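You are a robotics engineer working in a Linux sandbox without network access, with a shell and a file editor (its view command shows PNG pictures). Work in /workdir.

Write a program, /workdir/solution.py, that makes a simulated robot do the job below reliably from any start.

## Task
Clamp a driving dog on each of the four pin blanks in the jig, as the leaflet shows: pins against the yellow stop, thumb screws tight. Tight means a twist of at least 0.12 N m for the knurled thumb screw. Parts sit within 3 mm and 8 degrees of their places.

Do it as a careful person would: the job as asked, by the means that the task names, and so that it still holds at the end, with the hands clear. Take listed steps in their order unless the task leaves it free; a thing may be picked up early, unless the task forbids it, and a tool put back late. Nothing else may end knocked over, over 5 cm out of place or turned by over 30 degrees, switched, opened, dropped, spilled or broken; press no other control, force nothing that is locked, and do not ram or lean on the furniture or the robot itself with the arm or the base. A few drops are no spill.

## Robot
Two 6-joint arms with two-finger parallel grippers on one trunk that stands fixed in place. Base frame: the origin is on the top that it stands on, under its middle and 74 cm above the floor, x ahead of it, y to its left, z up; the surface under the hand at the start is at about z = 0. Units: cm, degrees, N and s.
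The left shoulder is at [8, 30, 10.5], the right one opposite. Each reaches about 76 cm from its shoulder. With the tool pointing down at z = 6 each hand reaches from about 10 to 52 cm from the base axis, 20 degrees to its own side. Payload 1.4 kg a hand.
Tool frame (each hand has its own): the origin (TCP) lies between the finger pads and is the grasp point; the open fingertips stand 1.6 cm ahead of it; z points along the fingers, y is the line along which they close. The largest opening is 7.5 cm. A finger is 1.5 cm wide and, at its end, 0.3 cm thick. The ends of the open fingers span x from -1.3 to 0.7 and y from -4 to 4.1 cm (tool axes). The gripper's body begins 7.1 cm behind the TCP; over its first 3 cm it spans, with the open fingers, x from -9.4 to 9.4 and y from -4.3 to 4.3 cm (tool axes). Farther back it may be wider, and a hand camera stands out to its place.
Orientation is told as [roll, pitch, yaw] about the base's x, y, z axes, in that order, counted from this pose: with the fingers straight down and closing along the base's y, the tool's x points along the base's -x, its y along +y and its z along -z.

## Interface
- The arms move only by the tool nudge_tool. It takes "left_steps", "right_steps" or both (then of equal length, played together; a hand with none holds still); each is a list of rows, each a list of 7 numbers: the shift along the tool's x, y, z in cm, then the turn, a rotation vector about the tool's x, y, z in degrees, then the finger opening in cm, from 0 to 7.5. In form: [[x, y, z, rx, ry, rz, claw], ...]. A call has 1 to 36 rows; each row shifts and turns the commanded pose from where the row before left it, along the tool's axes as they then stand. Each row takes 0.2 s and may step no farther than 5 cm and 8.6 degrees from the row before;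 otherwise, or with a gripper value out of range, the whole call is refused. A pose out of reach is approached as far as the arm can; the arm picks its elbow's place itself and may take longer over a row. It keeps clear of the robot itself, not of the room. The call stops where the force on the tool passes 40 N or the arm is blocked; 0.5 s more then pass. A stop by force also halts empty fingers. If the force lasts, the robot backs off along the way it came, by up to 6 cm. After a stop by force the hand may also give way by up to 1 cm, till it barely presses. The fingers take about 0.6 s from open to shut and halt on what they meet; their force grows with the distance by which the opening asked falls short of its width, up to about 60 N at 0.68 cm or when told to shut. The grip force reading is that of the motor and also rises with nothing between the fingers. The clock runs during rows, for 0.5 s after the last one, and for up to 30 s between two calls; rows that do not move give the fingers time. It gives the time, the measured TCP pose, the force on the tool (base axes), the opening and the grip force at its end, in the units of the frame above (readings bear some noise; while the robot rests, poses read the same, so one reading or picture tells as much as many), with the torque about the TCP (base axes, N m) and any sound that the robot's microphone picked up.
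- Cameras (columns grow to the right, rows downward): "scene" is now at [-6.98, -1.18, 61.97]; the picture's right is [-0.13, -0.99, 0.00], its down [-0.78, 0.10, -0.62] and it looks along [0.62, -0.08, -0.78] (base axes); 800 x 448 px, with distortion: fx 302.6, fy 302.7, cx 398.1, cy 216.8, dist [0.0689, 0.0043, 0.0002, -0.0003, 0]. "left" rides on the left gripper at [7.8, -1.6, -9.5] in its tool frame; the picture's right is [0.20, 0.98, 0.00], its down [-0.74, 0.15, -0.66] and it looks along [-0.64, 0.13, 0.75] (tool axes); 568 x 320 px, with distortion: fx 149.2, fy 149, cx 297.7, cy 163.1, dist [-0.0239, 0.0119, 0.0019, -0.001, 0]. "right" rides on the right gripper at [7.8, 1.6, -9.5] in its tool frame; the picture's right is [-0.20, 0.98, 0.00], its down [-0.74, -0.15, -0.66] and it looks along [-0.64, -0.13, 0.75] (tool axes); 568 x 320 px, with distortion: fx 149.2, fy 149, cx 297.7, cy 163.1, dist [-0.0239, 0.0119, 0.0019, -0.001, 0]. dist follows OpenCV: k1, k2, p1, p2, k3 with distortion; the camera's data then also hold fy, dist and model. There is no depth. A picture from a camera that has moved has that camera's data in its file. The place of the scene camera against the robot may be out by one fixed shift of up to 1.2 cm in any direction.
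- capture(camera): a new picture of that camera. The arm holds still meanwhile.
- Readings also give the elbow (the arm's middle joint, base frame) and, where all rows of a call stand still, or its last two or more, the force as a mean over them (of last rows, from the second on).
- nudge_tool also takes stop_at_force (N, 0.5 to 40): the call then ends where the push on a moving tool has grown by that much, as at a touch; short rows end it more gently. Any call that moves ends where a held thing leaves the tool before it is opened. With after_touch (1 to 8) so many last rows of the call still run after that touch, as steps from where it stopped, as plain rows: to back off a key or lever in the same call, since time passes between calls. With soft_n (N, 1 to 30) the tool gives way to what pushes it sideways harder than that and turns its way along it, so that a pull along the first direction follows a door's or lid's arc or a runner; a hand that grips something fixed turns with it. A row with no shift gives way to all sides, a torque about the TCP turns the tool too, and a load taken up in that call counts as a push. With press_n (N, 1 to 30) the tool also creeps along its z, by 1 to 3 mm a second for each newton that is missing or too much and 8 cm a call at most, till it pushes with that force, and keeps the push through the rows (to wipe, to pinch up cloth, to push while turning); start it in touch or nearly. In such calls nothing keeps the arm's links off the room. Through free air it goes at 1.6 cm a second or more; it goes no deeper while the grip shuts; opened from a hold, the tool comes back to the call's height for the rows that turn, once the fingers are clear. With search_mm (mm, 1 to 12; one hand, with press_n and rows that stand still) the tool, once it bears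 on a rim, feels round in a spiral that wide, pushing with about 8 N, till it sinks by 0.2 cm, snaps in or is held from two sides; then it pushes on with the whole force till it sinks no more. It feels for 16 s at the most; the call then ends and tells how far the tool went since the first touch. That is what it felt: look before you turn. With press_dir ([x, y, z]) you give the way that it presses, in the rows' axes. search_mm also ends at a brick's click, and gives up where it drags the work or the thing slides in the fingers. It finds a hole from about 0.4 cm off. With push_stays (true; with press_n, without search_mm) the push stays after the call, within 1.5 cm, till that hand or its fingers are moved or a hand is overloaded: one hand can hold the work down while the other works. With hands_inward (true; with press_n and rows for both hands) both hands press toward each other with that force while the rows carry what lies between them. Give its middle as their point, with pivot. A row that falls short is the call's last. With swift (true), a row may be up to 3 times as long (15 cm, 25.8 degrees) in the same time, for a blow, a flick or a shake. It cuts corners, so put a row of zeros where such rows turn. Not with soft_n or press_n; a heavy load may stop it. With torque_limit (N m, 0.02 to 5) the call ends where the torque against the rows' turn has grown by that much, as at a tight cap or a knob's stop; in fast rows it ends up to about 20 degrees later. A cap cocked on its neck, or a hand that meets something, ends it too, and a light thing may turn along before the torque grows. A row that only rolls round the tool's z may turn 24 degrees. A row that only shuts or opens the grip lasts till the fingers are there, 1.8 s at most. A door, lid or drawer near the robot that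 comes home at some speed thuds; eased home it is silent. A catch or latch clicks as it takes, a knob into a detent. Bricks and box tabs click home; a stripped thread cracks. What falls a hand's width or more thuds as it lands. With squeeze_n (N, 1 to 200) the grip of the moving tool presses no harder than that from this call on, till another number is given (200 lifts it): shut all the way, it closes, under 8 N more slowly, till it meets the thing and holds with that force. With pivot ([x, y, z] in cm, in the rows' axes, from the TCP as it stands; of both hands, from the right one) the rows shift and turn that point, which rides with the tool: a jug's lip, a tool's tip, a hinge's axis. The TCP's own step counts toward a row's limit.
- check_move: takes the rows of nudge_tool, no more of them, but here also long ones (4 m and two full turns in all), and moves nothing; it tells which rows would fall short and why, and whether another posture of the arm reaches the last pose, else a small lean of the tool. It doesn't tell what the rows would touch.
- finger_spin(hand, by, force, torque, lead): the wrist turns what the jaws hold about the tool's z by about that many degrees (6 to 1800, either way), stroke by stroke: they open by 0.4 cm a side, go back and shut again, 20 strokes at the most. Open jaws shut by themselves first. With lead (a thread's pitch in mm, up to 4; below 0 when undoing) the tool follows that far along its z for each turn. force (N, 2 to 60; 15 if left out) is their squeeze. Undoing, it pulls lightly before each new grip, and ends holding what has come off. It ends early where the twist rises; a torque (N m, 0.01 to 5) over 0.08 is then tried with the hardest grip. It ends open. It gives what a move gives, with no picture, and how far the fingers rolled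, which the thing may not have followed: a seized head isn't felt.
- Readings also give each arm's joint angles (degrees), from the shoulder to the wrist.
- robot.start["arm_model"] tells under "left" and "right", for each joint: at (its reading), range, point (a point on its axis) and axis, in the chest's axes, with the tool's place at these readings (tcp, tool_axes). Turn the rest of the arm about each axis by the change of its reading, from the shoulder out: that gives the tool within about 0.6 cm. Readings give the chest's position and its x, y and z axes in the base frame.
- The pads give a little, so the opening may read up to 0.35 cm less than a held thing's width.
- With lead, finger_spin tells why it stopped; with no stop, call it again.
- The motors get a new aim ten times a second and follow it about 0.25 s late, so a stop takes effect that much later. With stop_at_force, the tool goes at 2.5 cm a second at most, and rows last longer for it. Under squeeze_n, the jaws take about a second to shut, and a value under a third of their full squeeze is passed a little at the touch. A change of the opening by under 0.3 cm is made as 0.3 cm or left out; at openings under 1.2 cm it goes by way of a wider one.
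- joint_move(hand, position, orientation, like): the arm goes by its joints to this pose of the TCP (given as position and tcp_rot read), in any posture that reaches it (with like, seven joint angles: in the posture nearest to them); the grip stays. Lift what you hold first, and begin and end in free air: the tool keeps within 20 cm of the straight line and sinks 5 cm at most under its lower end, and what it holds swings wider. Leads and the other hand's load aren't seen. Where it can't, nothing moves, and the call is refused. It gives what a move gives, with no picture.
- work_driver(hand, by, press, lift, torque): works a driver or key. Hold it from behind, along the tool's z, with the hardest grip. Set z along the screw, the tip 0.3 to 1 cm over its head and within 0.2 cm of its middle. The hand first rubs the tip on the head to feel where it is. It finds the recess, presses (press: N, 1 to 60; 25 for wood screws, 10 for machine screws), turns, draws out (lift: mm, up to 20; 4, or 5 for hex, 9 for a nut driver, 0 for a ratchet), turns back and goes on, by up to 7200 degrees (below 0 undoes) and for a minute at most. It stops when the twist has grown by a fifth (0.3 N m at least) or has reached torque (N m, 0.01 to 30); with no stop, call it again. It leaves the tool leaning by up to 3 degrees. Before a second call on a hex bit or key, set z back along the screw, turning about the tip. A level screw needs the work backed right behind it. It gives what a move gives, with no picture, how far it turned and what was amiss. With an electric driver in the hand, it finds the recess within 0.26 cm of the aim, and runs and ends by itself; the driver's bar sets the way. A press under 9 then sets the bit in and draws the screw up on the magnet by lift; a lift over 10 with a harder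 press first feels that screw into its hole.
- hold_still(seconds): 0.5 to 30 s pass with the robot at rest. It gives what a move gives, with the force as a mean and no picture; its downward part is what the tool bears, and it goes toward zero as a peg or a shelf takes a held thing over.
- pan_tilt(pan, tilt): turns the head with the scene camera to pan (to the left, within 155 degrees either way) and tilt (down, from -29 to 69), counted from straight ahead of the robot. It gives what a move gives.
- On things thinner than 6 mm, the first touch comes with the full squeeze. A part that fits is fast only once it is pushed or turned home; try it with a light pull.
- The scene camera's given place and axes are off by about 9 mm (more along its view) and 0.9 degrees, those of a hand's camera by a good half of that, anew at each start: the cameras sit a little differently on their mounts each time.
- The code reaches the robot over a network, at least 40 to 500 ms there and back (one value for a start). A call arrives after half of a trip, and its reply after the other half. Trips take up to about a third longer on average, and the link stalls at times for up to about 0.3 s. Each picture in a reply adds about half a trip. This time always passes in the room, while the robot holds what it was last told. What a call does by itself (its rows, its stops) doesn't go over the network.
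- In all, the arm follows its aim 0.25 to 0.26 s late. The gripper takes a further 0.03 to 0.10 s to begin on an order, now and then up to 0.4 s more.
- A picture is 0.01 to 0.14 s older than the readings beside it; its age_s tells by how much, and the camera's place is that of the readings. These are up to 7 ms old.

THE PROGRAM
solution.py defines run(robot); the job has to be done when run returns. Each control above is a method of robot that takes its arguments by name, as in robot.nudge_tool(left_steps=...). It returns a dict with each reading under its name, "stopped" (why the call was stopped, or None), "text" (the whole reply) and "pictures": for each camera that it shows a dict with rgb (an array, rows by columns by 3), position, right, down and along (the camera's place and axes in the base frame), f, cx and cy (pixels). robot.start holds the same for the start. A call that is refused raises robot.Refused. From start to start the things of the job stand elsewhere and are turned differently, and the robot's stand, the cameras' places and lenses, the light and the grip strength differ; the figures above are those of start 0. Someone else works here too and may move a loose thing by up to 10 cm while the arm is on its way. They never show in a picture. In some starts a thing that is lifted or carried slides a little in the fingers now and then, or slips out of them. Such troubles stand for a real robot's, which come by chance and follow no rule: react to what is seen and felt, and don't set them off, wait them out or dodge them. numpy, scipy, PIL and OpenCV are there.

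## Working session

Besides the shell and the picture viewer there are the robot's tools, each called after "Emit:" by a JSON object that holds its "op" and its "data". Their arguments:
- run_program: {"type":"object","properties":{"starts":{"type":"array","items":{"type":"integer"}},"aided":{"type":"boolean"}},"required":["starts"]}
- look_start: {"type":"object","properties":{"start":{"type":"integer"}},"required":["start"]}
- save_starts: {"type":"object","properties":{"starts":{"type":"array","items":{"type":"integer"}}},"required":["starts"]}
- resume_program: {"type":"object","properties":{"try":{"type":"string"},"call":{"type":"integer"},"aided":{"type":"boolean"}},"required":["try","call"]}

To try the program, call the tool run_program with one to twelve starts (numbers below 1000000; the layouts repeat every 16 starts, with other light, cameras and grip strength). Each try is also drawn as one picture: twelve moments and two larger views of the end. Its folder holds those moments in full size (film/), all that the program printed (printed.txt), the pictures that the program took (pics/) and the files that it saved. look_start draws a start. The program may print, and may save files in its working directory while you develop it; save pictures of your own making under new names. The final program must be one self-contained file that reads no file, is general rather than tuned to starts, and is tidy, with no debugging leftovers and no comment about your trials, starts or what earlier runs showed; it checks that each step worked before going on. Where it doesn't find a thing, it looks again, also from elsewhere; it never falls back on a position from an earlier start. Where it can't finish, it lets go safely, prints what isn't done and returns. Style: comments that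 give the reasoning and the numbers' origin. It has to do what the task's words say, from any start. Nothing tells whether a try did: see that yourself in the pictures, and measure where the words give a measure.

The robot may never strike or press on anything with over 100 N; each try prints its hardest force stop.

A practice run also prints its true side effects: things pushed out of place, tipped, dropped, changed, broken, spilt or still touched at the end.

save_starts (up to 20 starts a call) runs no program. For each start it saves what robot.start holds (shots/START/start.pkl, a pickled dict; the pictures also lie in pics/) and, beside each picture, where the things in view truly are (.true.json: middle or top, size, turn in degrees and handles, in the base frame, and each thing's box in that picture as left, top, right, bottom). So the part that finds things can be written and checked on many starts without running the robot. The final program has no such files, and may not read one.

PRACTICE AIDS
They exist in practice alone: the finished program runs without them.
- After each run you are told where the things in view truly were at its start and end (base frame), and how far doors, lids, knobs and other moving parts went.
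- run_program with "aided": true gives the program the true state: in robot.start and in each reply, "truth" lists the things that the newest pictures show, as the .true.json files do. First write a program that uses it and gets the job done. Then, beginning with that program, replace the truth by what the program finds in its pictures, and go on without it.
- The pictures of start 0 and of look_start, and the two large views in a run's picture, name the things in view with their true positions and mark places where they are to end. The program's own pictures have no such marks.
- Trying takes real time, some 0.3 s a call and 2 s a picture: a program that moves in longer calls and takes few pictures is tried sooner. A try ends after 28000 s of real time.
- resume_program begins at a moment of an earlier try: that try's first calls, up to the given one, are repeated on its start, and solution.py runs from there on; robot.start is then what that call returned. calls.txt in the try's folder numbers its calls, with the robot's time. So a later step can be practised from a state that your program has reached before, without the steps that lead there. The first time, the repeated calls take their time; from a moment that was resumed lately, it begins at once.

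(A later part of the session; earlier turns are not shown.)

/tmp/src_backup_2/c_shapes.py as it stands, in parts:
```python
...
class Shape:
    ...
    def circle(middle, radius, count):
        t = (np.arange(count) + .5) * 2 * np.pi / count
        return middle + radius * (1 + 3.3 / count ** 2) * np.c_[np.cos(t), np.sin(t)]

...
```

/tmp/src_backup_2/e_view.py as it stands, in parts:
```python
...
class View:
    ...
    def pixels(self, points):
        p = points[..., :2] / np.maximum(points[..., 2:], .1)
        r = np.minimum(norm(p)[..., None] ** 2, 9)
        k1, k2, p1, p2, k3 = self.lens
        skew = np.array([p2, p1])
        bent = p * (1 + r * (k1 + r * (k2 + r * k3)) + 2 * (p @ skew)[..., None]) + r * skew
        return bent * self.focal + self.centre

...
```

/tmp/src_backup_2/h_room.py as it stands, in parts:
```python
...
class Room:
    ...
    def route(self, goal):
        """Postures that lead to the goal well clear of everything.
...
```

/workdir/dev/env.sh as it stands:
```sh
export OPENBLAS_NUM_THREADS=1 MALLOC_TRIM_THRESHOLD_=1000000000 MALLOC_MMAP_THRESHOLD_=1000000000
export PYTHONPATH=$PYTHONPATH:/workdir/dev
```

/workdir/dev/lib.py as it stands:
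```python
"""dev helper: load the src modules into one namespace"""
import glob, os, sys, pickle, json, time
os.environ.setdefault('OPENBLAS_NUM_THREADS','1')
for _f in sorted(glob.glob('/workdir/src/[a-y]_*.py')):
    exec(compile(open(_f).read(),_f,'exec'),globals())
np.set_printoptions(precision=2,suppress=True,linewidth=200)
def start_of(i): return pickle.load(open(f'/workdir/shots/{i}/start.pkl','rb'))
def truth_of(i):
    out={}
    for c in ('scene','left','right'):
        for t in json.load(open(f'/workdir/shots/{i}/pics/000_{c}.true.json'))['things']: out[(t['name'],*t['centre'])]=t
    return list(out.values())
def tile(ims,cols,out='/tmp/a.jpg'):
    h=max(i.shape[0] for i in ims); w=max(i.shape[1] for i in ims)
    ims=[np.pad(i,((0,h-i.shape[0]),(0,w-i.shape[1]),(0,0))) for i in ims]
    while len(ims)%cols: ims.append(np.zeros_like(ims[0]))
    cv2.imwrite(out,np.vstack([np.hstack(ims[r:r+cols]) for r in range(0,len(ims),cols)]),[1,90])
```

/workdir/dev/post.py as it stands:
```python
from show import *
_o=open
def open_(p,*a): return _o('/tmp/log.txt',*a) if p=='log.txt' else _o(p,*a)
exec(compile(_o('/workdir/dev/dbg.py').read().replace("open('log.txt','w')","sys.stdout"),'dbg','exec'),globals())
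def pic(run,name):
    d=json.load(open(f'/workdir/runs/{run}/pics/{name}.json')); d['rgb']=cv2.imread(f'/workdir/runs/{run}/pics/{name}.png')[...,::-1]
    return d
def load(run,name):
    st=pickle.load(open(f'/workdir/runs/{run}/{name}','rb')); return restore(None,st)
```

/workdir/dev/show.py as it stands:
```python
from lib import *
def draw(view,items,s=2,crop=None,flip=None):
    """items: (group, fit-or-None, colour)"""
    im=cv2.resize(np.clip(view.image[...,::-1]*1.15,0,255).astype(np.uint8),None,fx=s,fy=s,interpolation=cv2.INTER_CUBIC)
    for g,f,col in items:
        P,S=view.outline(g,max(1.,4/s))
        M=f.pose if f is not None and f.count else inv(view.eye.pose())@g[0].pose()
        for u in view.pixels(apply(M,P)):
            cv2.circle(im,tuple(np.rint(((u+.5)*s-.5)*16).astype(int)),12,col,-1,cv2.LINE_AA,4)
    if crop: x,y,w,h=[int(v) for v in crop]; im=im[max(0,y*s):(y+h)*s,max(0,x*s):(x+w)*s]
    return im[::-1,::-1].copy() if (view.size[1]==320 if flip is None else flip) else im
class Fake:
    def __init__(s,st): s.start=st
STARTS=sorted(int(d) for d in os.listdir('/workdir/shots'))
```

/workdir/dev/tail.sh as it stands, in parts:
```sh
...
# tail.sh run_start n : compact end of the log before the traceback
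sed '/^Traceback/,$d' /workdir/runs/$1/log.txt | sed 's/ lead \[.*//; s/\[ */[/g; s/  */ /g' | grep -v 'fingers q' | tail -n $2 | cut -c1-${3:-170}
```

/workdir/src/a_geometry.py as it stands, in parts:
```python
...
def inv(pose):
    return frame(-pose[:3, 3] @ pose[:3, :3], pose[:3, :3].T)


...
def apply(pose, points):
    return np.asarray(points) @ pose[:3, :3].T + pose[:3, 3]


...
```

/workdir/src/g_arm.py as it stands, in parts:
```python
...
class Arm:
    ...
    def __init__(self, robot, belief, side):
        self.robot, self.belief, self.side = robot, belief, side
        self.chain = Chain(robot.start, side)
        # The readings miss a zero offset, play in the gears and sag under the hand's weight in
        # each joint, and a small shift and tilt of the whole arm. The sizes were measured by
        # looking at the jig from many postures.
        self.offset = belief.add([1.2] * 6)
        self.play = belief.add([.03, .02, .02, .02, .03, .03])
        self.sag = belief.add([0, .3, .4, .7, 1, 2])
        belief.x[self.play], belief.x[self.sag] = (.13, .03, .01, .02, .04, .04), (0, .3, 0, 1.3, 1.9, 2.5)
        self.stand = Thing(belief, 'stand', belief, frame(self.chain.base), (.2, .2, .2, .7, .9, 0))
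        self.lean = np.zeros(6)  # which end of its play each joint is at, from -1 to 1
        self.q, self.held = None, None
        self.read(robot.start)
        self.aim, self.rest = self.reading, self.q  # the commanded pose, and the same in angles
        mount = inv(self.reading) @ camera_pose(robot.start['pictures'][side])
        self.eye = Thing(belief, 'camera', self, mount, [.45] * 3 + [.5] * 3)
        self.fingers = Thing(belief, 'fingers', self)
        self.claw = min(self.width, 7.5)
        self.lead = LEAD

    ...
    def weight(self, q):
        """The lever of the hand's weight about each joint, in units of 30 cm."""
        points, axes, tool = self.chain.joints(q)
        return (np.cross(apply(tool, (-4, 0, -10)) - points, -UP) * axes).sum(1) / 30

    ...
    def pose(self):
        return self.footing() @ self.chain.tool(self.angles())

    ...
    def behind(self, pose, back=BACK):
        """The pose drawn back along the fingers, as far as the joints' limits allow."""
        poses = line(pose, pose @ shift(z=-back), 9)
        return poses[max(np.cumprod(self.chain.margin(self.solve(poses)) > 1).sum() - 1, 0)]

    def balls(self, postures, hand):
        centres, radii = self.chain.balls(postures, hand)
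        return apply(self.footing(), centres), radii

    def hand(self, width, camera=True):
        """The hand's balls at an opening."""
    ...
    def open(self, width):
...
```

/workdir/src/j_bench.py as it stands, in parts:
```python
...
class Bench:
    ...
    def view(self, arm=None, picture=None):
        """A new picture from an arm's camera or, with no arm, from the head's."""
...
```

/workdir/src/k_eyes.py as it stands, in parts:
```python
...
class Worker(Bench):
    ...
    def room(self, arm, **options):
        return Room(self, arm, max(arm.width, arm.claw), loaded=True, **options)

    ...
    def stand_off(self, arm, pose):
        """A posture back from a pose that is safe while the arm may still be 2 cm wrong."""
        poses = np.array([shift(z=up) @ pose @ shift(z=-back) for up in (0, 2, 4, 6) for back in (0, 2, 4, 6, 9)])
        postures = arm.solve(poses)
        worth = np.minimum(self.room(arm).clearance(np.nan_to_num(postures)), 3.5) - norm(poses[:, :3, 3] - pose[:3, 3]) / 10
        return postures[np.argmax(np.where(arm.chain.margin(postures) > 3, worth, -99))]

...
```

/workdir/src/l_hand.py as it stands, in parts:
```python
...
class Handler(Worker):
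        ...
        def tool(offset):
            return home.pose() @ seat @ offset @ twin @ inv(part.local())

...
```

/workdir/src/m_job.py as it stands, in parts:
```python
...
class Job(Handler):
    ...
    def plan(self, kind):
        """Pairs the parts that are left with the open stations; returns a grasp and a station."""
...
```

Emit:
{"op": "run_program", "data": {"starts": [9,15,3]}}

```text
start 9: the program ran to its end; ended at 1996 s after 717 calls; force stops 0; side effects: none; picture: runs/024_start9/film.png
truly, at the start (base frame, cm): tailed driving dog middle [35.2, -38.6, 3.7], turned -102.0 degrees; plain pin blank middle [31.8, 28.4, 2.6], turned -118.0 degrees; tailed driving dog middle [33.9, -44.9, 3.7], turned -102.0 degrees; plain pin blank middle [29.8, 24.7, 2.6], turned -118.0 degrees; tailed driving dog middle [41.5, -40.0, 3.7], turned -102.0 degrees; plain pin blank middle [27.8, 21.0, 2.6], turned -118.0 degrees; tailed driving dog middle [40.2, -46.2, 3.7], turned -102.0 degrees; plain pin blank middle [25.8, 17.3, 2.6], turned -118.0 degrees; knurled thumb screw middle [22.3, -37.4, 1.8], turned -111.0 degrees; knurled thumb screw middle [20.4, -42.3, 1.8], turned -111.0 degrees; knurled thumb screw middle [27.1, -39.3, 1.8], turned -111.0 degrees; knurled thumb screw middle [25.3, -44.2, 1.8], turned -111.0 degrees; pin rest middle [28.8, 22.8, 1.4], turned -118.0 degrees; screw block middle [23.8, -40.8, 0.9], turned -111.0 degrees; dog block middle [37.7, -42.4, 1.4], turned -102.0 degrees; brown crate middle [67.0, 35.5, 5.2], turned -87.0 degrees
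truly, at the end (base frame, cm): tailed driving dog middle [35.4, -20.5, 4.3], turned 90.0 degrees; plain pin blank middle [30.0, -13.5, 5.6], turned -90.0 degrees; tailed driving dog middle [35.4, -6.5, 4.3], turned 90.0 degrees; plain pin blank middle [30.0, -6.5, 5.6], turned -90.0 degrees; tailed driving dog middle [35.4, -13.5, 4.3], turned -90.0 degrees; plain pin blank middle [30.0, -20.5, 5.6], turned -90.0 degrees; tailed driving dog middle [35.4, -27.5, 4.3], turned 90.0 degrees; plain pin blank middle [30.0, -27.5, 5.6], turned 90.0 degrees; knurled thumb screw middle [35.4, -20.5, 7.6], turned -70.0 degrees; knurled thumb screw middle [35.4, -27.5, 7.6], turned -70.0 degrees; knurled thumb screw middle [35.4, -13.5, 7.6], turned -61.0 degrees; knurled thumb screw middle [35.4, -6.5, 7.6], turned -40.0 degrees; screw block middle [23.9, -40.8, 0.9], turned -111.0 degrees; dog block middle [37.7, -42.4, 1.4], turned -102.0 degrees; pin rest middle [29.2, 21.8, 1.4], turned -114.0 degrees
Done: 4 of 4 dogs seated, 4 of 4 pins against the stop, 4 of 4 screws tight
calls 717 views 197 real 1998 cpu 284

start 15: the program ran to its end; ended at 1947 s after 934 calls; force stops 0; side effects: none; picture: runs/024_start15/film.png
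truly, at the start (base frame, cm): tailed driving dog middle [20.2, -5.9, 3.7], turned 175.0 degrees; plain pin blank middle [81.1, 12.4, 2.6], turned 169.0 degrees; tailed driving dog middle [13.9, -5.3, 3.7], turned 175.0 degrees; plain pin blank middle [77.0, 13.2, 2.6], turned 169.0 degrees; tailed driving dog middle [19.7, -12.3, 3.7], turned 175.0 degrees; plain pin blank middle [72.9, 14.0, 2.6], turned 169.0 degrees; tailed driving dog middle [13.3, -11.7, 3.7], turned 175.0 degrees; plain pin blank middle [68.7, 14.7, 2.6], turned 169.0 degrees; knurled thumb screw middle [24.4, 19.1, 1.8], turned -172.0 degrees; knurled thumb screw middle [19.3, 18.4, 1.8], turned -172.0 degrees; knurled thumb screw middle [25.2, 13.9, 1.8], turned -172.0 degrees; knurled thumb screw middle [20.0, 13.2, 1.8], turned -172.0 degrees; screw block middle [22.2, 16.2, 0.9], turned -172.0 degrees; leaflet middle [54.4, -23.5, 13.3], turned -174.0 degrees; dog block middle [16.8, -8.8, 1.4], turned 175.0 degrees; pin rest middle [74.9, 13.6, 1.4], turned 169.0 degrees
truly, at the end (base frame, cm): tailed driving dog middle [39.5, -5.4, 4.3], turned -180.0 degrees; plain pin blank middle [46.5, 0.0, 5.6], turned 180.0 degrees; tailed driving dog middle [32.5, -5.4, 4.3], turned -178.0 degrees; plain pin blank middle [53.5, 0.0, 5.6], turned -180.0 degrees; tailed driving dog middle [46.5, -5.4, 4.3], turned -179.0 degrees; plain pin blank middle [39.5, 0.0, 5.6], turned 0.0 degrees; tailed driving dog middle [53.5, -5.4, 4.3], turned 179.0 degrees; plain pin blank middle [32.5, 0.0, 5.6], turned 0.0 degrees; knurled thumb screw middle [53.5, -5.4, 7.6], turned 149.0 degrees; knurled thumb screw middle [39.5, -5.4, 7.6], turned 150.0 degrees; knurled thumb screw middle [46.5, -5.4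, 7.6], turned 153.0 degrees; knurled thumb screw middle [32.5, -5.4, 7.6], turned 162.0 degrees; screw block middle [22.2, 16.0, 0.9], turned -172.0 degrees; leaflet middle [54.4, -23.5, 13.3], turned -174.0 degrees; dog block middle [16.8, -8.8, 1.4], turned 175.0 degrees
Trouble with a dog: right arm: stopped in row 4 (right hand): the arm was blocked; the commanded pose is now the measured one
Trouble with a pin: the fingers do not get round the pin
Trouble with a pin: the fingers do not get round the pin
Trouble with a pin: the fingers do not get round the pin
Done: 4 of 4 dogs seated, 4 of 4 pins against the stop, 4 of 4 screws tight
calls 934 views 236 real 2033 cpu 282

start 3: the program ran to its end; ended at 1797 s after 710 calls; force stops 0; side effects: none; picture: runs/024_start3/film.png
truly, at the start (base frame, cm): tailed driving dog middle [23.4, -60.8, 3.7], turned -73.0 degrees; plain pin blank middle [22.0, -0.7, 2.6], turned -97.0 degrees; tailed driving dog middle [25.3, -66.9, 3.7], turned -73.0 degrees; plain pin blank middle [21.4, -4.8, 2.6], turned -97.0 degrees; tailed driving dog middle [29.5, -58.9, 3.7], turned -73.0 degrees; plain pin blank middle [20.9, -9.0, 2.6], turned -97.0 degrees; tailed driving dog middle [31.4, -65.0, 3.7], turned -73.0 degrees; plain pin blank middle [20.4, -13.2, 2.6], turned -97.0 degrees; knurled thumb screw middle [2.2, -53.4, 1.8], turned -99.0 degrees; knurled thumb screw middle [1.4, -58.5, 1.8], turned -99.0 degrees; knurled thumb screw middle [7.3, -54.2, 1.8], turned -99.0 degrees; knurled thumb screw middle [6.5, -59.3, 1.8], turned -99.0 degrees; leaflet middle [49.2, -47.6, 13.3], turned -92.0 degrees; brown crate middle [57.0, 15.5, 5.2], turned -87.0 degrees; pin rest middle [21.2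, -6.9, 1.4], turned -97.0 degrees; dog block middle [27.4, -62.9, 1.4], turned -73.0 degrees
truly, at the end (base frame, cm): tailed driving dog middle [25.4, -40.5, 4.3], turned -89.0 degrees; plain pin blank middle [20.0, -33.5, 5.6], turned 90.0 degrees; tailed driving dog middle [25.4, -26.5, 4.3], turned 90.0 degrees; plain pin blank middle [20.0, -40.5, 5.6], turned -90.0 degrees; tailed driving dog middle [25.4, -33.5, 4.3], turned -89.0 degrees; plain pin blank middle [20.0, -47.5, 5.6], turned -90.0 degrees; plain pin blank middle [20.0, -26.5, 5.6], turned -90.0 degrees; knurled thumb screw middle [25.4, -26.5, 7.6], turned 10.0 degrees; knurled thumb screw middle [25.4, -33.5, 7.6], turned -29.0 degrees; screw block middle [4.4, -56.3, 0.9], turned -99.0 degrees; brown crate middle [57.0, 15.5, 5.2], turned -87.0 degrees; dog block middle [27.4, -62.9, 1.4], turned -73.0 degrees; pin rest middle [21.2, -7.0, 1.4], turned -97.0 degrees
Done: 4 of 4 dogs seated, 4 of 4 pins against the stop, 4 of 4 screws tight
calls 710 views 196 real 1870 cpu 260
```

View /workdir/runs/024_start15/film.png

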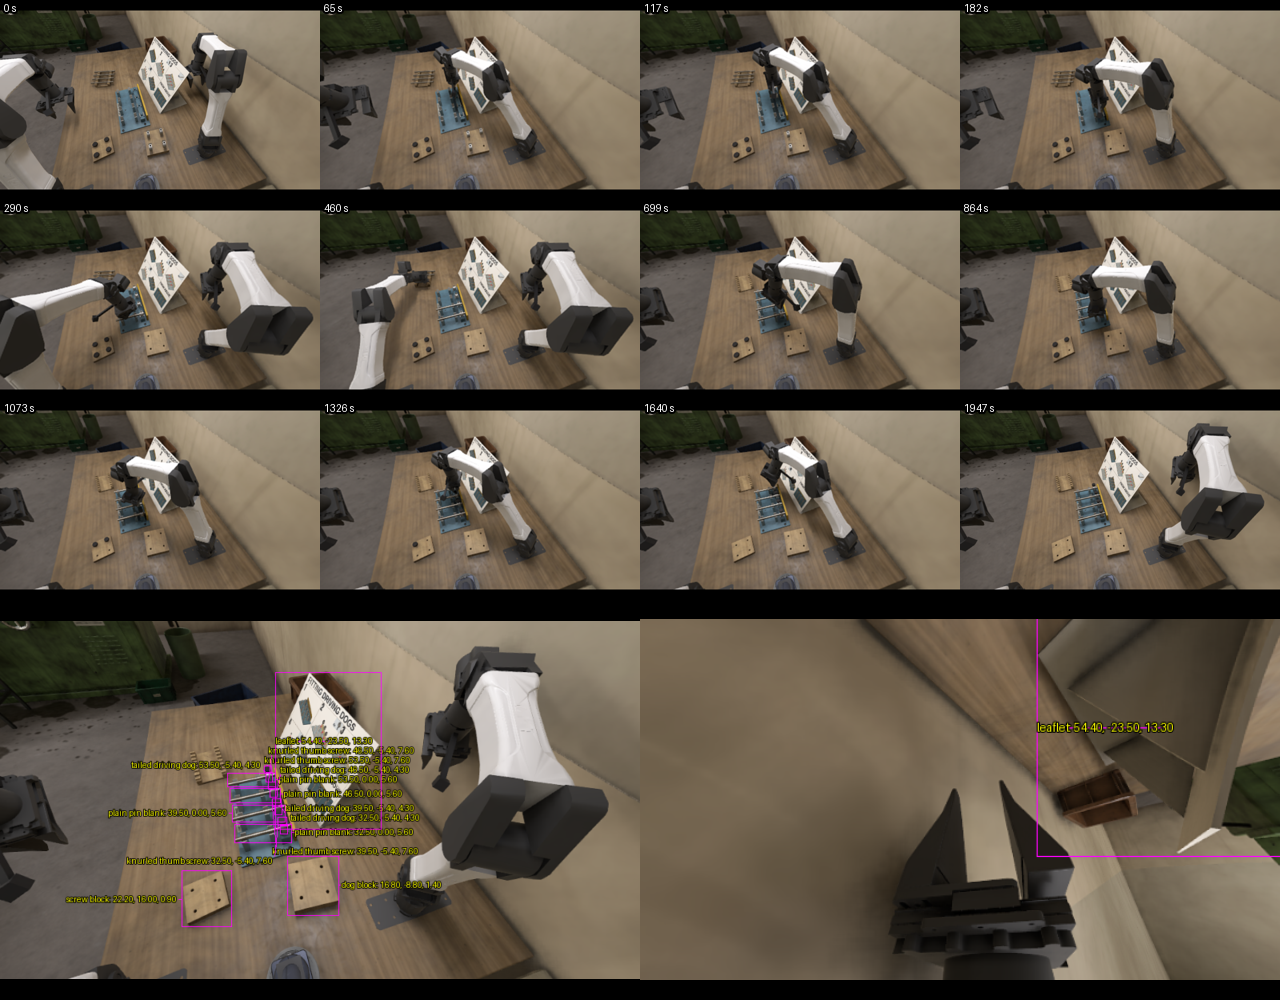

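```bash
cd /workdir; for s in 9 15 3; do echo == $s; grep -E '^TURN|STROKE' runs/024_start$s/log.txt | sed 's/   STROKE //; s/^TURN/\nTURN/' | tr '\n' ' ' | sed 's/ TURN/\nTURN/g'; echo; done; grep -h STOPPED runs/024_start*/log.txt | sed 's/row [0-9]*/row N/; s/[0-9]\.[0-9]*/X/g' | sort | uniq -c | cut -c1-260; grep -n RECOVER runs/024_start15/log.txt | cut -c1-260
```

```text
== 9

TURN right 25 z [-0.04  0.08 -1.  ] 0.11 0.07 0.08 0.12 0.07 0.06 0.1 0.05 0.07 0.11 0.06 inf inf 
TURN right 25 z [-0.06  0.06 -1.  ] 0.09 0.08 0.1 0.08 0.1 0.1 0.11 0.13 0.08 0.07 0.08 inf inf 
TURN right 25 z [-0.07  0.05 -1.  ] 0.09 0.07 0.1 0.09 0.11 0.07 0.06 0.11 0.12 0.08 0.11 inf inf 
TURN right 25 z [-0.08  0.04 -1.  ] 0.07 0.1 0.07 0.09 0.08 0.11 0.1 0.12 0.07 0.08 0.13 inf inf 
== 15

TURN right 25 z [-0.03 -0.08 -1.  ] 0.07 0.07 0.11 0.03 0.1 0.07 0.11 0.05 0.07 0.06 0.08 inf inf 
TURN right 25 z [-0.05 -0.07 -1.  ] 0.08 0.11 0.06 0.04 0.08 0.08 0.11 0.07 0.08 0.06 0.08 inf inf 
TURN right 16 z [-0.34 -0.02 -0.94] 0.07 0.08 0.08 0.12 0.06 0.08 0.1 0.11 0.09 0.08 0.11 0.1 0.08 0.09 0.14 0.1 0.06 0.17 inf inf 
TURN right 11 z [-0.44  0.23 -0.87] 0.08 0.08 0.08 0.09 0.12 0.12 0.07 0.07 0.08 0.08 0.12 0.07 0.11 0.12 0.13 0.07 0.11 0.11 0.08 0.11 0.08 0.1 0.1 0.09 0.13 0.11 0.08 inf inf 
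== 3

TURN right 25 z [ 0.    0.09 -1.  ] 0.06 0.08 0.09 0.05 0.08 0.07 0.09 0.06 0.06 0.08 0.07 inf inf 
TURN right 25 z [-0.02  0.08 -1.  ] 0.02 0.06 0.09 0.07 0.03 0.03 0.06 0.04 0.08 0.05 0.09 inf inf 
TURN right 25 z [ 0.03  0.08 -1.  ] 0.05 0.07 0.08 0.03 0.06 0.08 0.08 0.08 0.07 0.09 0.07 inf inf 
TURN right 25 z [-0.05  0.07 -1.  ] 0.04 0.07 0.05 0.07 0.07 0.08 0.06 0.08 0.14 0.12 0.04 inf inf 
      1 STOPPED stopped in row N (right hand): the arm was blocked; the commanded pose is now the measured one
     24 STOPPED stopped in row N (right hand): the torque grew by the amount asked; the commanded pose is now the measured one
17:RECOVER right arm: stopped in row 4 (right hand): the arm was blocked; the commanded pose is now the measured one ['fit_next', 'fetch', 'take', 'reach', 'go', 'glide', 'move', 'send']
517:RECOVER the fingers do not get round the pin ['fit_next', 'fetch', 'take', 'reach']
678:RECOVER the fingers do not get round the pin ['fit_next', 'fetch', 'take', 'reach']
717:RECOVER the fingers do not get round the pin ['fit_next', 'fetch', 'take', 'reach']
```

```bash
cd /workdir && f() { sed -n "$1p" runs/024_start15/log.txt | sed 's/ lead \[.*//; s/\[ */[/g; s/  */ /g' | grep -v 'fingers q' | cut -c1-200; }; f 1,30; echo ...; f 497,517; echo ...; f 660,678; echo ...; f 704,717; echo; sed -n 1,22p runs/023_start15/log.txt | sed 's/ lead \[.*//; s/\[ */[/g; s/  */ /g' | grep -E 'move |find leaf' | cut -c1-200
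```

```text
-- view 1 left call 0 [39.78 29.33 11.95]
-- view 2 right call 0 [37.86 -40.76 12.56]
-- view 3 scene call 0 
 find jig True [41.93 -5.45] -89.8
 find leaflet True [53.98 -24.28] -173.5
 find dog block True [15.58 -9.08] 174.9
 find pin rest True [73.46 13.43] 169.4
 find screw block True [21.01 15.93] 8.0
SAVED dog0.pkl call 0
PLAN dog 1 -> 10.5 right w=1.38 hold [-0. -0.77 0.94] z [0.5 -0.04 -0.87]
 move left n=5 short [0.35 0.22 -0.11 -0.05 0.14 0.33] q [-0.5 -14.7 95.9 73.3 89.9 -0.4] tw 0.01 w 7.5
STOPPED stopped in row 4 (right hand): the arm was blocked; the commanded pose is now the measured one
 TEXT the right forearm leant on something, up to 22 N | stops so far: 1 | stopped in row 4 (right hand): the arm was blocked; the commanded pose is now the measured one
 TEXT stops so far: 1
RECOVER right arm: stopped in row 4 (right hand): the arm was blocked; the commanded pose is now the measured one ['fit_next', 'fetch', 'take', 'reach', 'go', 'glide', 'move', 'send']
SAVED trouble4.pkl call 4
SAVED dog0_1.pkl call 4
PLAN dog 3 -> 10.5 right w=1.38 hold [-0. -0.77 0.94] z [0.5 -0.04 -0.87]
 TEXT stops so far: 1
 TEXT stops so far: 1
 move right n=35 short [0.13 -0.89 0.05 0.02 0.15 0.04] q [94.1 -16.2 125.1 77.1 119.6 100.6] tw 0.0 w 2.52
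-- view 4 right call 7 [9.11 -11.68 9.6 ]
 dog block q=0.79 n=305 s=2.6 moved [-0.77 0.01 -0.12 0.1 -1.53 -0.4 ] z -0.0
 dog q=0.83 n=55 s=0.8 moved [0.03 -0. 0. 0.05 -0.51 -1.21] z 5.0
 TEXT stops so far: 1
 move right n=2 short [-0.07 -0.55 0.06 0.19 -0.11 -0.2 ] q [89.6 -16.4 124.6 76.1 118.6 97.4] tw -0.02 w 2.52
-- view 5 right call 9 [10.03 -11.48 9.7 ]
...
 move left n=6 short [0.07 0.33 -0.42 0.55 0.05 -0.33] q [15.2 59.7 50.8 20.7 78. -89.4] tw 0.01 w 2.26
 TEXT stops so far: 1
 move left n=1 short [-0. 0.22 0. -0. -0.11 0. ] q [15.3 59.7 50.7 20.7 77.9 -89.5] tw 0.03 w 2.26
 TEXT stops so far: 1
 move left n=1 short [0. 0.23 0. -0. -0. -0. ] q [15.2 59.7 50.7 20.9 77.9 -89.5] tw 0.03 w 2.26
 TEXT stops so far: 1
 move left n=1 short [-0. 0.18 0. -0.03 0. 0. ] q [15.3 59.8 50.6 20.8 77.9 -89.5] tw 0.02 w 2.26
 TEXT stops so far: 1
 move left n=1 short [-0. 0.28 -0. 0. -0. -0. ] q [15.3 59.7 50.7 20.6 77.9 -89.5] tw 0.04 w 2.26
 TEXT stops so far: 1
 move left n=1 short [-0. 0.23 0. 0. -0. -0. ] q [15.3 59.7 50.7 20.6 77.9 -89.5] tw 0.06 w 2.26
 TEXT stops so far: 1
 move left n=1 short [-0. 0.22 0. 0. -0. -0. ] q [15.3 59.7 50.7 20.6 77.9 -89.5] tw 0.05 w 2.26
 TEXT stops so far: 1
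 move left n=1 short [0. 0.22 0. 0. -0. 0. ] q [15.3 59.7 50.7 20.6 77.9 -89.5] tw 0.06 w 2.26
 TEXT stops so far: 1
 move left n=1 short [0. 0.17 0. 0.06 -0. 0. ] q [15.3 59.8 50.6 20.7 77.9 -89.5] tw 0.04 w 2.26
 TEXT stops so far: 1
 move left n=1 short [-0. 0.22 0. -0.22 -0. 0. ] q [15.3 59.8 50.4 21.1 77.9 -89.5] tw 0.07 w 2.26
 trim left 0.032
RECOVER the fingers do not get round the pin ['fit_next', 'fetch', 'take', 'reach']
...
 move left n=1 short [0. 0.24 0. 0. 0.02 -0. ] q [12.8 66.6 44.4 11.3 68.8 -91.5] tw 0.0 w 2.34
 TEXT stops so far: 1
 move left n=1 short [0. 0.18 0. -0. -0. 0. ] q [12.8 66.7 44.3 11.4 68.8 -91.6] tw 0.02 w 2.34
 TEXT stops so far: 1
 move left n=1 short [0. 0.19 0. -0. -0. 0. ] q [12.8 66.7 44.2 11.4 68.8 -91.6] tw 0.03 w 2.34
 TEXT stops so far: 1
 move left n=1 short [-0. 0.21 -0. 0. -0. -0. ] q [12.8 66.7 44.2 11.4 68.8 -91.6] tw 0.02 w 2.34
 TEXT stops so far: 1
 move left n=1 short [-0. 0.27 -0. 0.24 -0. -0. ] q [12.8 66.7 44.4 11.3 68.8 -91.6] tw 0.03 w 2.34
 TEXT stops so far: 1
 move left n=1 short [0. 0.23 -0. 0. -0. 0. ] q [12.8 66.6 44.4 11.3 68.8 -91.6] tw 0.07 w 2.34
 TEXT stops so far: 1
 move left n=1 short [-0. 0.27 0. 0. -0. -0. ] q [12.8 66.6 44.4 11.3 68.8 -91.6] tw 0.02 w 2.34
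 TEXT stops so far: 1
 move left n=1 short [-0. 0.13 0. -0. -0. 0. ] q [12.9 66.7 43.8 11.5 68.8 -91.6] tw 0.04 w 2.34
 TEXT stops so far: 1
 move left n=1 short [-0. 0.31 -0. 0.45 -0.26 -0. ] q [12.9 66.8 44. 11.6 69.3 -91.6] tw -0.02 w 2.34
 trim left 0.087
RECOVER the fingers do not get round the pin ['fit_next', 'fetch', 'take', 'reach']
...
 TEXT stops so far: 1
 move left n=1 short [-0. 0.14 0. 0. -0. -0. ] q [12.6 67.1 43.5 11.8 68.5 -92. ] tw 0.03 w 2.34
 TEXT stops so far: 1
 move left n=1 short [-0. 0.22 -0. 0.23 -0. 0. ] q [12.6 67.1 43.6 11.8 68.5 -92. ] tw 0.02 w 2.34
 TEXT stops so far: 1
 move left n=1 short [-0. 0.15 0. 0. 0. 0. ] q [12.6 67.1 43.6 11.8 68.5 -92. ] tw 0.03 w 2.34
 TEXT stops so far: 1
 move left n=1 short [0. 0.05 0. -0.47 -0. -0. ] q [12.6 67.2 43.3 12.4 68.5 -92. ] tw 0.03 w 2.34
 TEXT stops so far: 1
 move left n=1 short [-0. 0.2 0. -0.14 0. -0. ] q [12.6 67.2 43. 12.4 68.5 -92. ] tw 0.04 w 2.34
 TEXT stops so far: 1
 move left n=1 short [-0. 0.22 0. 0.07 -0. 0. ] q [12.6 67.2 42.8 12.5 68.5 -92. ] tw 0.04 w 2.34
 trim left 0.049
RECOVER the fingers do not get round the pin ['fit_next', 'fetch', 'take', 'reach']

 find leaflet True [53.98 -24.28] -173.5
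 move left n=5 short [0.29 0.39 -0.31 0.07 0.17 0.35] q [-0.4 -14.9 96.1 73.2 89.9 -0.4] tw 0.0 w 7.5
 move right n=34 short [0.14 0.32 -0.19 -0.68 0.03 -0.14] q [77.5 -20.7 123.5 73.3 119.9 81.7] tw -0.04 w 2.52
 move right n=2 short [0.11 -0.55 -0.32 0.07 -0.24 -0.27] q [70.1 -19. 127. 65.1 117.9 74.7] tw -0.05 w 2.52
```

```bash
cd /workdir && . dev/env.sh && cd dev && cat > /tmp/t2.py <<'E'
from post import *
R=pickle.load(open('/workdir/runs/024_start15/rec.pkl','rb'))
print([ (r[1],r[2].round(1)) for r in R if r[0]=='read'][:8])
j=load('024_start15','dog0.pkl')
arm=j.arms[1]
g,y=j.plan('dog')
j.arms[0].q=np.array([-0.5,-14.7,95.9,73.3,89.9,-0.4]); arm.width=arm.claw=2.5
way=j.room(arm).route(j.stand_off(arm,arm.behind(g.part.pose()@g.hold)))
c,r=arm.balls(way,arm.hand(2.5))
print(arm.q.round(1))
for k in range(0,min(len(way),40),3):
    e=c[k,:,1]-r; i=e.argmin()
    print(way[k].round(0),arm.chain.tool(way[k])[:3,3].round(1),'min y',e[i].round(1),i,c[k,i].round(0), 'links',(c[k,:14,1]-r[:14]).min().round(1))
v=j.view(None,j._start['pictures']['scene'])
P=np.array([(x,y,0) for x in range(0,101,10) for y in range(-70,41,10)])
im=cv2.resize(np.clip(v.image[...,::-1],0,255).astype(np.uint8),None,fx=1.6,fy=1.6)
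for p,u in zip(P,v.pixels(apply(inv(v.eye.pose()),P))*1.6):
    cv2.circle(im,tuple(int(a) for a in u),2,(0,0,255),-1)
    if p[0]%20==0 and p[1] in(-60,-50,-40,30): cv2.putText(im,f'{p[0]},{p[1]}',tuple(int(a) for a in u),0,.4,(0,255,255),1)
cv2.imwrite('/tmp/a.jpg',im)
E
python /tmp/t2.py | grep -v '^--\|PLAN'
```

```text
[('left', array([ 0.6, 24.8, 75.1, 80.3, 89.2,  0.9])), ('right', array([-16.9,  23.9,  74.9,  81.2,  89.4, -16. ])), ('left', array([ -0.5, -14.7,  95.9,  73.3,  89.9,  -0.4])), ('right', array([-16.9,  24. ,  74.9,  81.2,  89.4, -15.9])), ('right', array([-22.7,  18.7,  72.2,  82.7,  91. , -17.8])), ('right', array([-22.8,  18.9,  72.4,  82.7,  90.9, -17.8])), ('right', array([ 94.1, -16.2, 125.1,  77.1, 119.6, 100.6])), ('right', array([ 89.6, -16.4, 124.6,  76.1, 118.6,  97.4]))]
[-16.9  23.9  74.9  81.2  89.4 -16. ]
[-18.  23.  74.  82.  90. -16.] [ 37.5 -41.6  13.3] min y -47.3 13 [ 47. -43.  30.] links -47.3
[-22.  21.  73.  83.  91. -17.] [ 36.3 -43.9  15.4] min y -49.6 13 [ 45. -46.  32.] links -49.6
[-23.  18.  71.  83.  91. -19.] [ 36.1 -45.   17.8] min y -50.1 13 [ 44. -46.  35.] links -50.1
[-20.  14.  68.  82.  90. -25.] [ 38.  -43.5  21.1] min y -47.3 13 [ 43. -43.  40.] links -47.3
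[-17.  11.  65.  81.  88. -31.] [ 39.6 -41.8  24.7] min y -45.2 123 [ 38. -44.  33.] links -44.4
[-13.   8.  61.  79.  87. -37.] [ 40.6 -39.7  28.6] min y -43.1 130 [ 28. -41.  33.] links -41.7
[-10.   4.  58.  78.  85. -43.] [ 41.2 -37.5  32.7] min y -42.7 130 [ 28. -41.  36.] links -39.2
[ -6.   1.  55.  77.  84. -49.] [ 41.  -35.2  36.9] min y -42.2 130 [ 28. -41.  39.] links -36.9
[ -3.  -2.  52.  75.  82. -54.] [ 40.2 -32.9  41.4] min y -41.6 130 [ 28. -40.  42.] links -35.8
[  1.  -6.  49.  74.  80. -60.] [ 38.6 -30.6  45.8] min y -40.9 130 [ 28. -39.  45.] links -35.8
[  4.  -9.  45.  72.  79. -66.] [ 36.2 -28.6  50.2] min y -40.3 130 [ 27. -39.  48.] links -36.2
[  8. -10.  47.  72.  80. -62.] [ 35.4 -26.8  49.8] min y -38.7 130 [ 26. -37.  48.] links -36.6
[ 12. -11.  52.  72.  82. -54.] [ 35.5 -25.   47.1] min y -37.0 7 [  0. -31.  43.] links -37.0
[ 16. -12.  56.  72.  85. -46.] [ 35.2 -23.2  44.3] min y -37.3 7 [  1. -32.  43.] links -37.3
```

View /tmp/a.jpg

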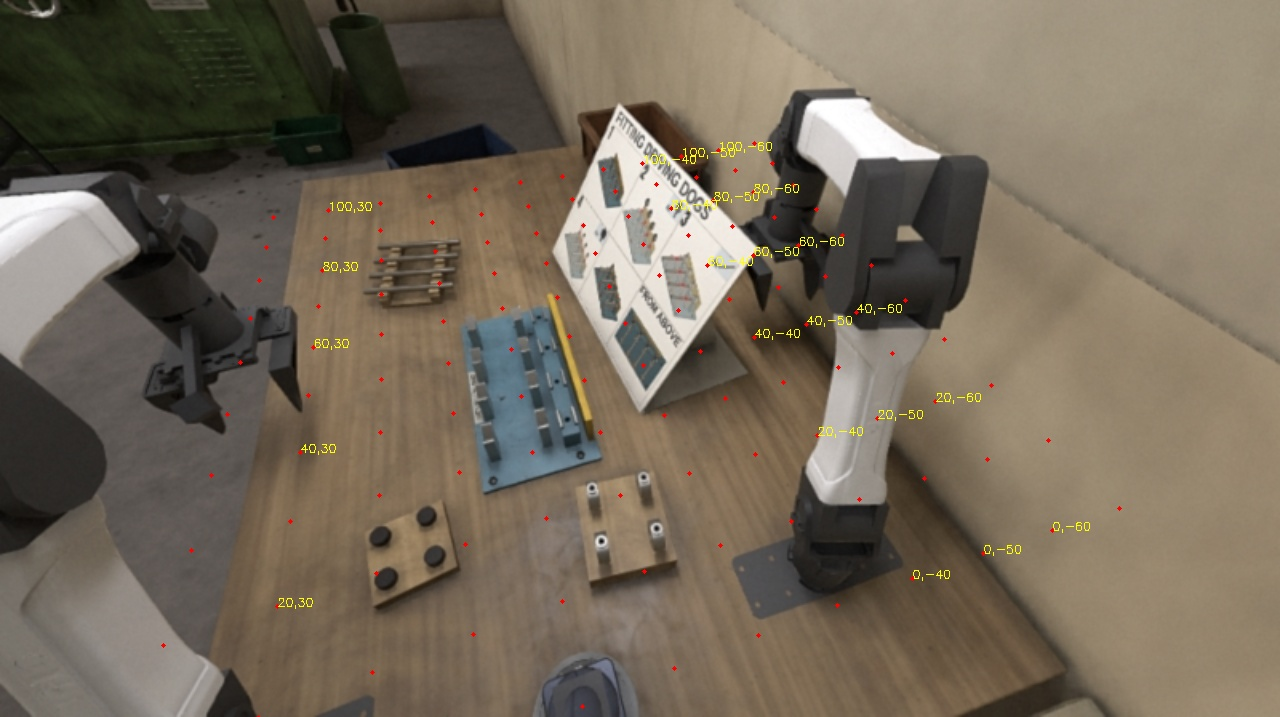

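```bash
cd /workdir && f() { sed -n "$1p" runs/024_start15/log.txt | grep -v 'fingers q\|stops so far' | sed 's/\[ */[/g; s/  */ /g; s/ tw .* lead/ lead/'  | cut -c1-170; }; f 474,503; echo ....; f 518,545 | grep -v 'move left n=1' ; echo ...;  grep -n "PLAN pin\|RECOVER\|grip 1\.[4-6]" runs/024_start15/log.txt | cut -c1-110
```

```text
 jig q=0.69 n=1004 s=0.4 moved [-0. -0. 0.03 0. -0.01 0.02] z 0.0
 pin q=0.58 n=70 s=0.5 moved [0.15 -0. -0. 0. 0. -0. ] in jig [-5.23 -10.5 5.64] [57.3 -0. -0. ]
SAVED pin1.pkl call 179
PLAN pin 2 -> -3.5 left w=1.2 hold [0.44 -0.66 0.66] z [0.63 -0.38 -0.68]
 move left n=12 short [0.03 0.46 -0.33 -0.14 -0.2 -0.31] q [13.3 44.1 69.1 19. 76.8 -90.6] lead [-0.48 -1.08 -1.55 -1.19 -0.39 -1.19 0.34 1.52 0.87 0.85 0.98 0.57]
-- view 57 left call 181 [67.21 16.74 7.86]
 pin rest q=0.53 n=658 s=2.0 moved [-0.11 -0.05 0.06 -0.28 0.17 0.12] z -0.01
 pin q=0.45 n=82 s=0.6 moved [0.1 0.02 0.01 0. 0.01 -0.03] z 2.59
 move left n=2 short [-0.07 0.17 -0.46 0.33 -0.03 -0. ] q [14.3 48.8 64.4 18.6 77.3 -90.5] lead [-0.48 -1.08 -1.78 -1.02 -0.39 -1.19 0.31 1.61 0.87 0.85 0.97 0.57]
-- view 58 left call 183 [68.56 15.74 6.27]
 pin rest q=0.60 n=707 s=2.0 moved [-0.04 -0.09 0.08 -0.06 0.12 0.12] z -0.01
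 pin q=0.48 n=89 s=0.0 moved [0.01 0. -0. 0. -0.01 -0.02] z 2.59
 move left n=3 short [0.05 0.36 -0.36 0.24 -0.13 -0.06] q [14.7 53.2 59. 19.3 77.8 -90.1] lead [-0.48 -1.08 -1.96 -1.02 -0.39 -1.19 0.34 1.78 0.87 0.97 0.9 0.54]
-- view 59 left call 185 [69.88 15.15 5.15]
 pin rest q=0.60 n=744 s=0.3 moved [-0. 0.03 -0.01 -0.02 -0.01 -0.02] z -0.01
 pin q=0.58 n=95 s=0.1 moved [-0. 0. -0. 0. -0.02 -0.01] z 2.59
 move left n=6 short [0.07 0.33 -0.42 0.55 0.05 -0.33] q [15.2 59.7 50.8 20.7 78. -89.4] lead [-0.48 -1.08 -2.05 -1.02 -0.39 -1.19 0.37 1.95 0.87 1.22 0.92 0.37]
 move left n=1 short [-0. 0.22 0. -0. -0.11 0. ] q [15.3 59.7 50.7 20.7 77.9 -89.5] lead [-0.48 -1.08 -2.05 -1.02 -0.44 -1.19 0.37 2.05 0.87 1.22 0.92 0.37]
 move left n=1 short [0. 0.23 0. -0. -0. -0. ] q [15.2 59.7 50.7 20.9 77.9 -89.5] lead [-0.48 -1.08 -2.05 -1.02 -0.44 -1.19 0.37 2.05 0.87 1.22 0.92 0.37]
 move left n=1 short [-0. 0.18 0. -0.03 0. 0. ] q [15.3 59.8 50.6 20.8 77.9 -89.5] lead [-0.48 -1.08 -2.05 -1.04 -0.44 -1.19 0.37 2.05 0.87 1.22 0.92 0.37]
....
SAVED trouble195.pkl call 195
 move left n=5 short [0.04 -0.82 -0.16 0.15 0.04 0.02] q [13.9 49.5 64.1 18.7 77.1 -90.3] lead [-0.46 -1.33 -2.05 -0.96 -0.42 -1.18 0.37 2.05 0.79 1.14 0.92 0.37]
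SAVED pin1_1.pkl call 196
PLAN pin 2 -> -3.5 left w=1.2 hold [-0.57 -0.69 0.69] z [0.71 0.01 -0.7 ]
 move left n=27 short [-0.08 -0.52 -0.13 -0.35 0.18 0.53] q [12.9 45.1 68.4 20.2 98.9 88.1] lead [-0.5 -1.33 -2.05 -0.96 -0.42 -1.18 0.37 1.8 0.73 0.96 1.01 0.62]
-- view 60 left call 198 [66.73 14.98 7.03]
 pin rest q=0.59 n=696 s=2.4 moved [0.11 0.05 0.07 0.11 -0. -0.24] z -0.01
 pin q=0.46 n=82 s=0.2 moved [0. -0.01 -0. 0. -0. -0.05] z 2.59
 move left n=2 short [0.11 -0.39 0.12 -0.12 -0.11 -0.07] q [12.3 49. 64.1 20. 98.6 88.3] lead [-0.45 -1.33 -1.99 -0.96 -0.48 -1.18 0.37 1.61 0.73 0.9 1.01 0.59]
-- view 61 left call 200 [68.41 15.2 6.05]
 pin rest q=0.60 n=738 s=1.4 moved [0. 0.09 -0.01 0.05 0.04 -0.11] z -0.01
 pin q=0.46 n=89 s=0.1 moved [-0. -0. -0. 0. 0.02 0.03] z 2.59
 move left n=3 short [-0.1 0.1 0.06 0.08 -0.06 0.03] q [12.2 53.1 59. 20.3 98.3 87.9] lead [-0.5 -1.33 -1.96 -0.96 -0.51 -1.17 0.37 1.66 0.73 0.94 1.01 0.59]
-- view 62 left call 202 [69.86 15.06 5.19]
 pin rest q=0.59 n=801 s=5.5 moved [-0.01 -0.12 0.02 0.02 0.04 0.08] z -0.01
 pin q=0.42 n=103 s=0.2 moved [-0. -0.01 0. -0. 0.02 0.03] z 2.59
 move left n=5 short [-0.05 0.53 -0.58 0.74 -0.13 0.19] q [11.7 59.1 51.5 21.2 98.1 87.5] lead [-0.52 -1.33 -2.05 -0.96 -0.58 -1.07 0.37 1.91 0.73 1.19 1.01 0.59]
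...
17:RECOVER right arm: stopped in row 4 (right hand): the arm was blocked; the commanded pose is now the measur
356:PLAN pin 3 -> -10.5 left w=1.2 hold [-0.57 -0.58  0.79] z [ 0.6   0.02 -0.8 ]
477:PLAN pin 2 -> -3.5 left w=1.2 hold [ 0.44 -0.66  0.66] z [ 0.63 -0.38 -0.68]
517:RECOVER the fingers do not get round the pin ['fit_next', 'fetch', 'take', 'reach']
522:PLAN pin 2 -> -3.5 left w=1.2 hold [-0.57 -0.69  0.69] z [ 0.71  0.01 -0.7 ]
638:PLAN pin 1 -> 3.5 left w=1.2 hold [ 0.32 -0.72  0.52] z [ 0.67 -0.51 -0.54]
678:RECOVER the fingers do not get round the pin ['fit_next', 'fetch', 'take', 'reach']
683:PLAN pin 1 -> 3.5 left w=1.2 hold [ 0.32 -0.72  0.52] z [ 0.67 -0.51 -0.54]
717:RECOVER the fingers do not get round the pin ['fit_next', 'fetch', 'take', 'reach']
722:PLAN pin 1 -> 10.5 left w=1.2 hold [ 0.32 -0.72  0.52] z [ 0.67 -0.51 -0.54]
870:   grip 1.59
880:PLAN pin 0 -> 3.5 left w=1.2 hold [ 0.21 -0.66  0.48] z [ 0.77 -0.39 -0.51]
```

```bash
cd /workdir && . dev/env.sh && cd dev && cat > /tmp/t3.py <<'E'
from show import *
j=Job(Fake(start_of(15))); A={a.side:a for a in j.arms}
for run in ('024_start15','024_start9','024_start3','023_start0'):
  R=pickle.load(open(f'/workdir/runs/{run}/rec.pkl','rb'))
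  for side in ('left','right'):
    rows=[]
    for k,r in enumerate(R):
        if r[0]=='send' and r[1]==side and len(r[2])>=4 and R[k+1][0]=='read' and not R[k+1][4]:
            c=r[2]; q=R[k+1][2]
            if len(c) in(11+1,) : continue
            d=c[-3]-c[-4]
            rows.append((c[-2]-q,d,A[side].weight(q),q))
    if len(rows)<20: continue
    L,D,W,Q=map(np.array,zip(*rows))
    out=''
    for jn in (1,2,3):
        for s in (-1,1):
            m=(D[:,jn]*s>.1)&(abs(L[:,jn])<3.5)
            if m.sum()<8: out+=' | --'; continue
            X=np.c_[np.ones(m.sum()),W[m,jn]]; b=np.linalg.lstsq(X,L[m,jn],rcond=None)[0]
            out+=f' | j{jn}{"+" if s>0 else "-"} {b[0]:.2f}{b[1]:+.2f}w [{W[m,jn].min():.1f},{W[m,jn].max():.1f}] sd {L[m,jn].std():.2f}>{(L[m,jn]-X@b).std():.2f}'
    print(run[4:],side[0],out)
E
python /tmp/t3.py
```

```text
start15 l  | j1- -0.25-0.79w [0.7,1.9] sd 0.30>0.18 | j1+ 0.05+0.92w [1.2,2.1] sd 0.36>0.26 | j2- 2.62-3.88w [0.9,1.2] sd 0.53>0.37 | j2+ 3.19-2.44w [0.9,1.2] sd 0.36>0.29 | j3- -1.08-0.15w [0.1,0.4] sd 0.24>0.24 | j3+ 0.56+2.13w [0.1,0.4] sd 0.36>0.29
start15 r  | j1- -0.78-0.58w [0.6,1.6] sd 0.21>0.18 | j1+ -0.29+1.19w [0.5,1.7] sd 0.44>0.28 | j2- -0.59-0.75w [0.8,1.1] sd 0.38>0.38 | j2+ 1.76-1.08w [0.8,1.1] sd 0.28>0.28 | j3- -0.94-1.13w [-0.0,0.2] sd 0.24>0.22 | j3+ 0.79+3.91w [-0.0,0.2] sd 0.40>0.28
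start9 l  | j1- -0.45-0.84w [0.6,1.5] sd 0.32>0.16 | j1+ 0.11+0.77w [0.8,1.5] sd 0.22>0.11 | j2- 4.47-5.88w [0.9,1.0] sd 0.30>0.23 | j2+ 0.87+0.10w [0.8,1.0] sd 0.17>0.17 | j3- -1.04-1.08w [0.0,0.1] sd 0.12>0.12 | j3+ 0.99+0.34w [0.1,0.2] sd 0.18>0.18
start9 r  | j1- -1.50+0.49w [0.6,1.2] sd 0.40>0.39 | j1+ 0.13+0.86w [0.6,1.6] sd 0.39>0.26 | j2- -2.28+1.13w [0.8,1.0] sd 0.32>0.31 | j2+ 0.22+0.52w [0.8,1.0] sd 0.51>0.51 | j3- -0.85-1.78w [-0.0,0.2] sd 0.34>0.32 | j3+ 1.10+0.58w [-0.0,0.1] sd 0.65>0.65
start3 r  | j1- -0.04-1.08w [0.4,1.2] sd 0.20>0.16 | j1+ 0.09+0.78w [0.4,1.4] sd 0.27>0.16 | j2- -1.39+0.40w [0.7,1.0] sd 0.18>0.18 | j2+ 1.01-0.19w [0.7,0.9] sd 0.16>0.16 | j3- -1.04+0.60w [-0.1,0.2] sd 0.17>0.17 | j3+ 0.82-0.11w [-0.1,0.1] sd 0.17>0.17
start0 l  | j1- 0.33-1.37w [0.7,1.6] sd 0.39>0.15 | j1+ 0.66+0.39w [1.2,2.1] sd 0.24>0.22 | j2- -0.05-1.00w [0.9,1.2] sd 0.38>0.36 | j2+ 0.53+0.29w [0.9,1.2] sd 0.29>0.29 | j3- -0.95-1.33w [0.1,0.4] sd 0.33>0.29 | j3+ 0.99+0.18w [0.1,0.4] sd 0.24>0.24
start0 r  | j1- -0.34-0.84w [0.6,1.6] sd 0.22>0.16 | j1+ 0.24+0.63w [0.7,1.5] sd 0.22>0.14 | -- | j2+ 1.12-0.26w [0.8,1.0] sd 0.22>0.22 | j3- -0.98-0.37w [0.0,0.1] sd 0.18>0.18 | j3+ 0.60+2.25w [-0.0,0.2] sd 0.22>0.19
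```

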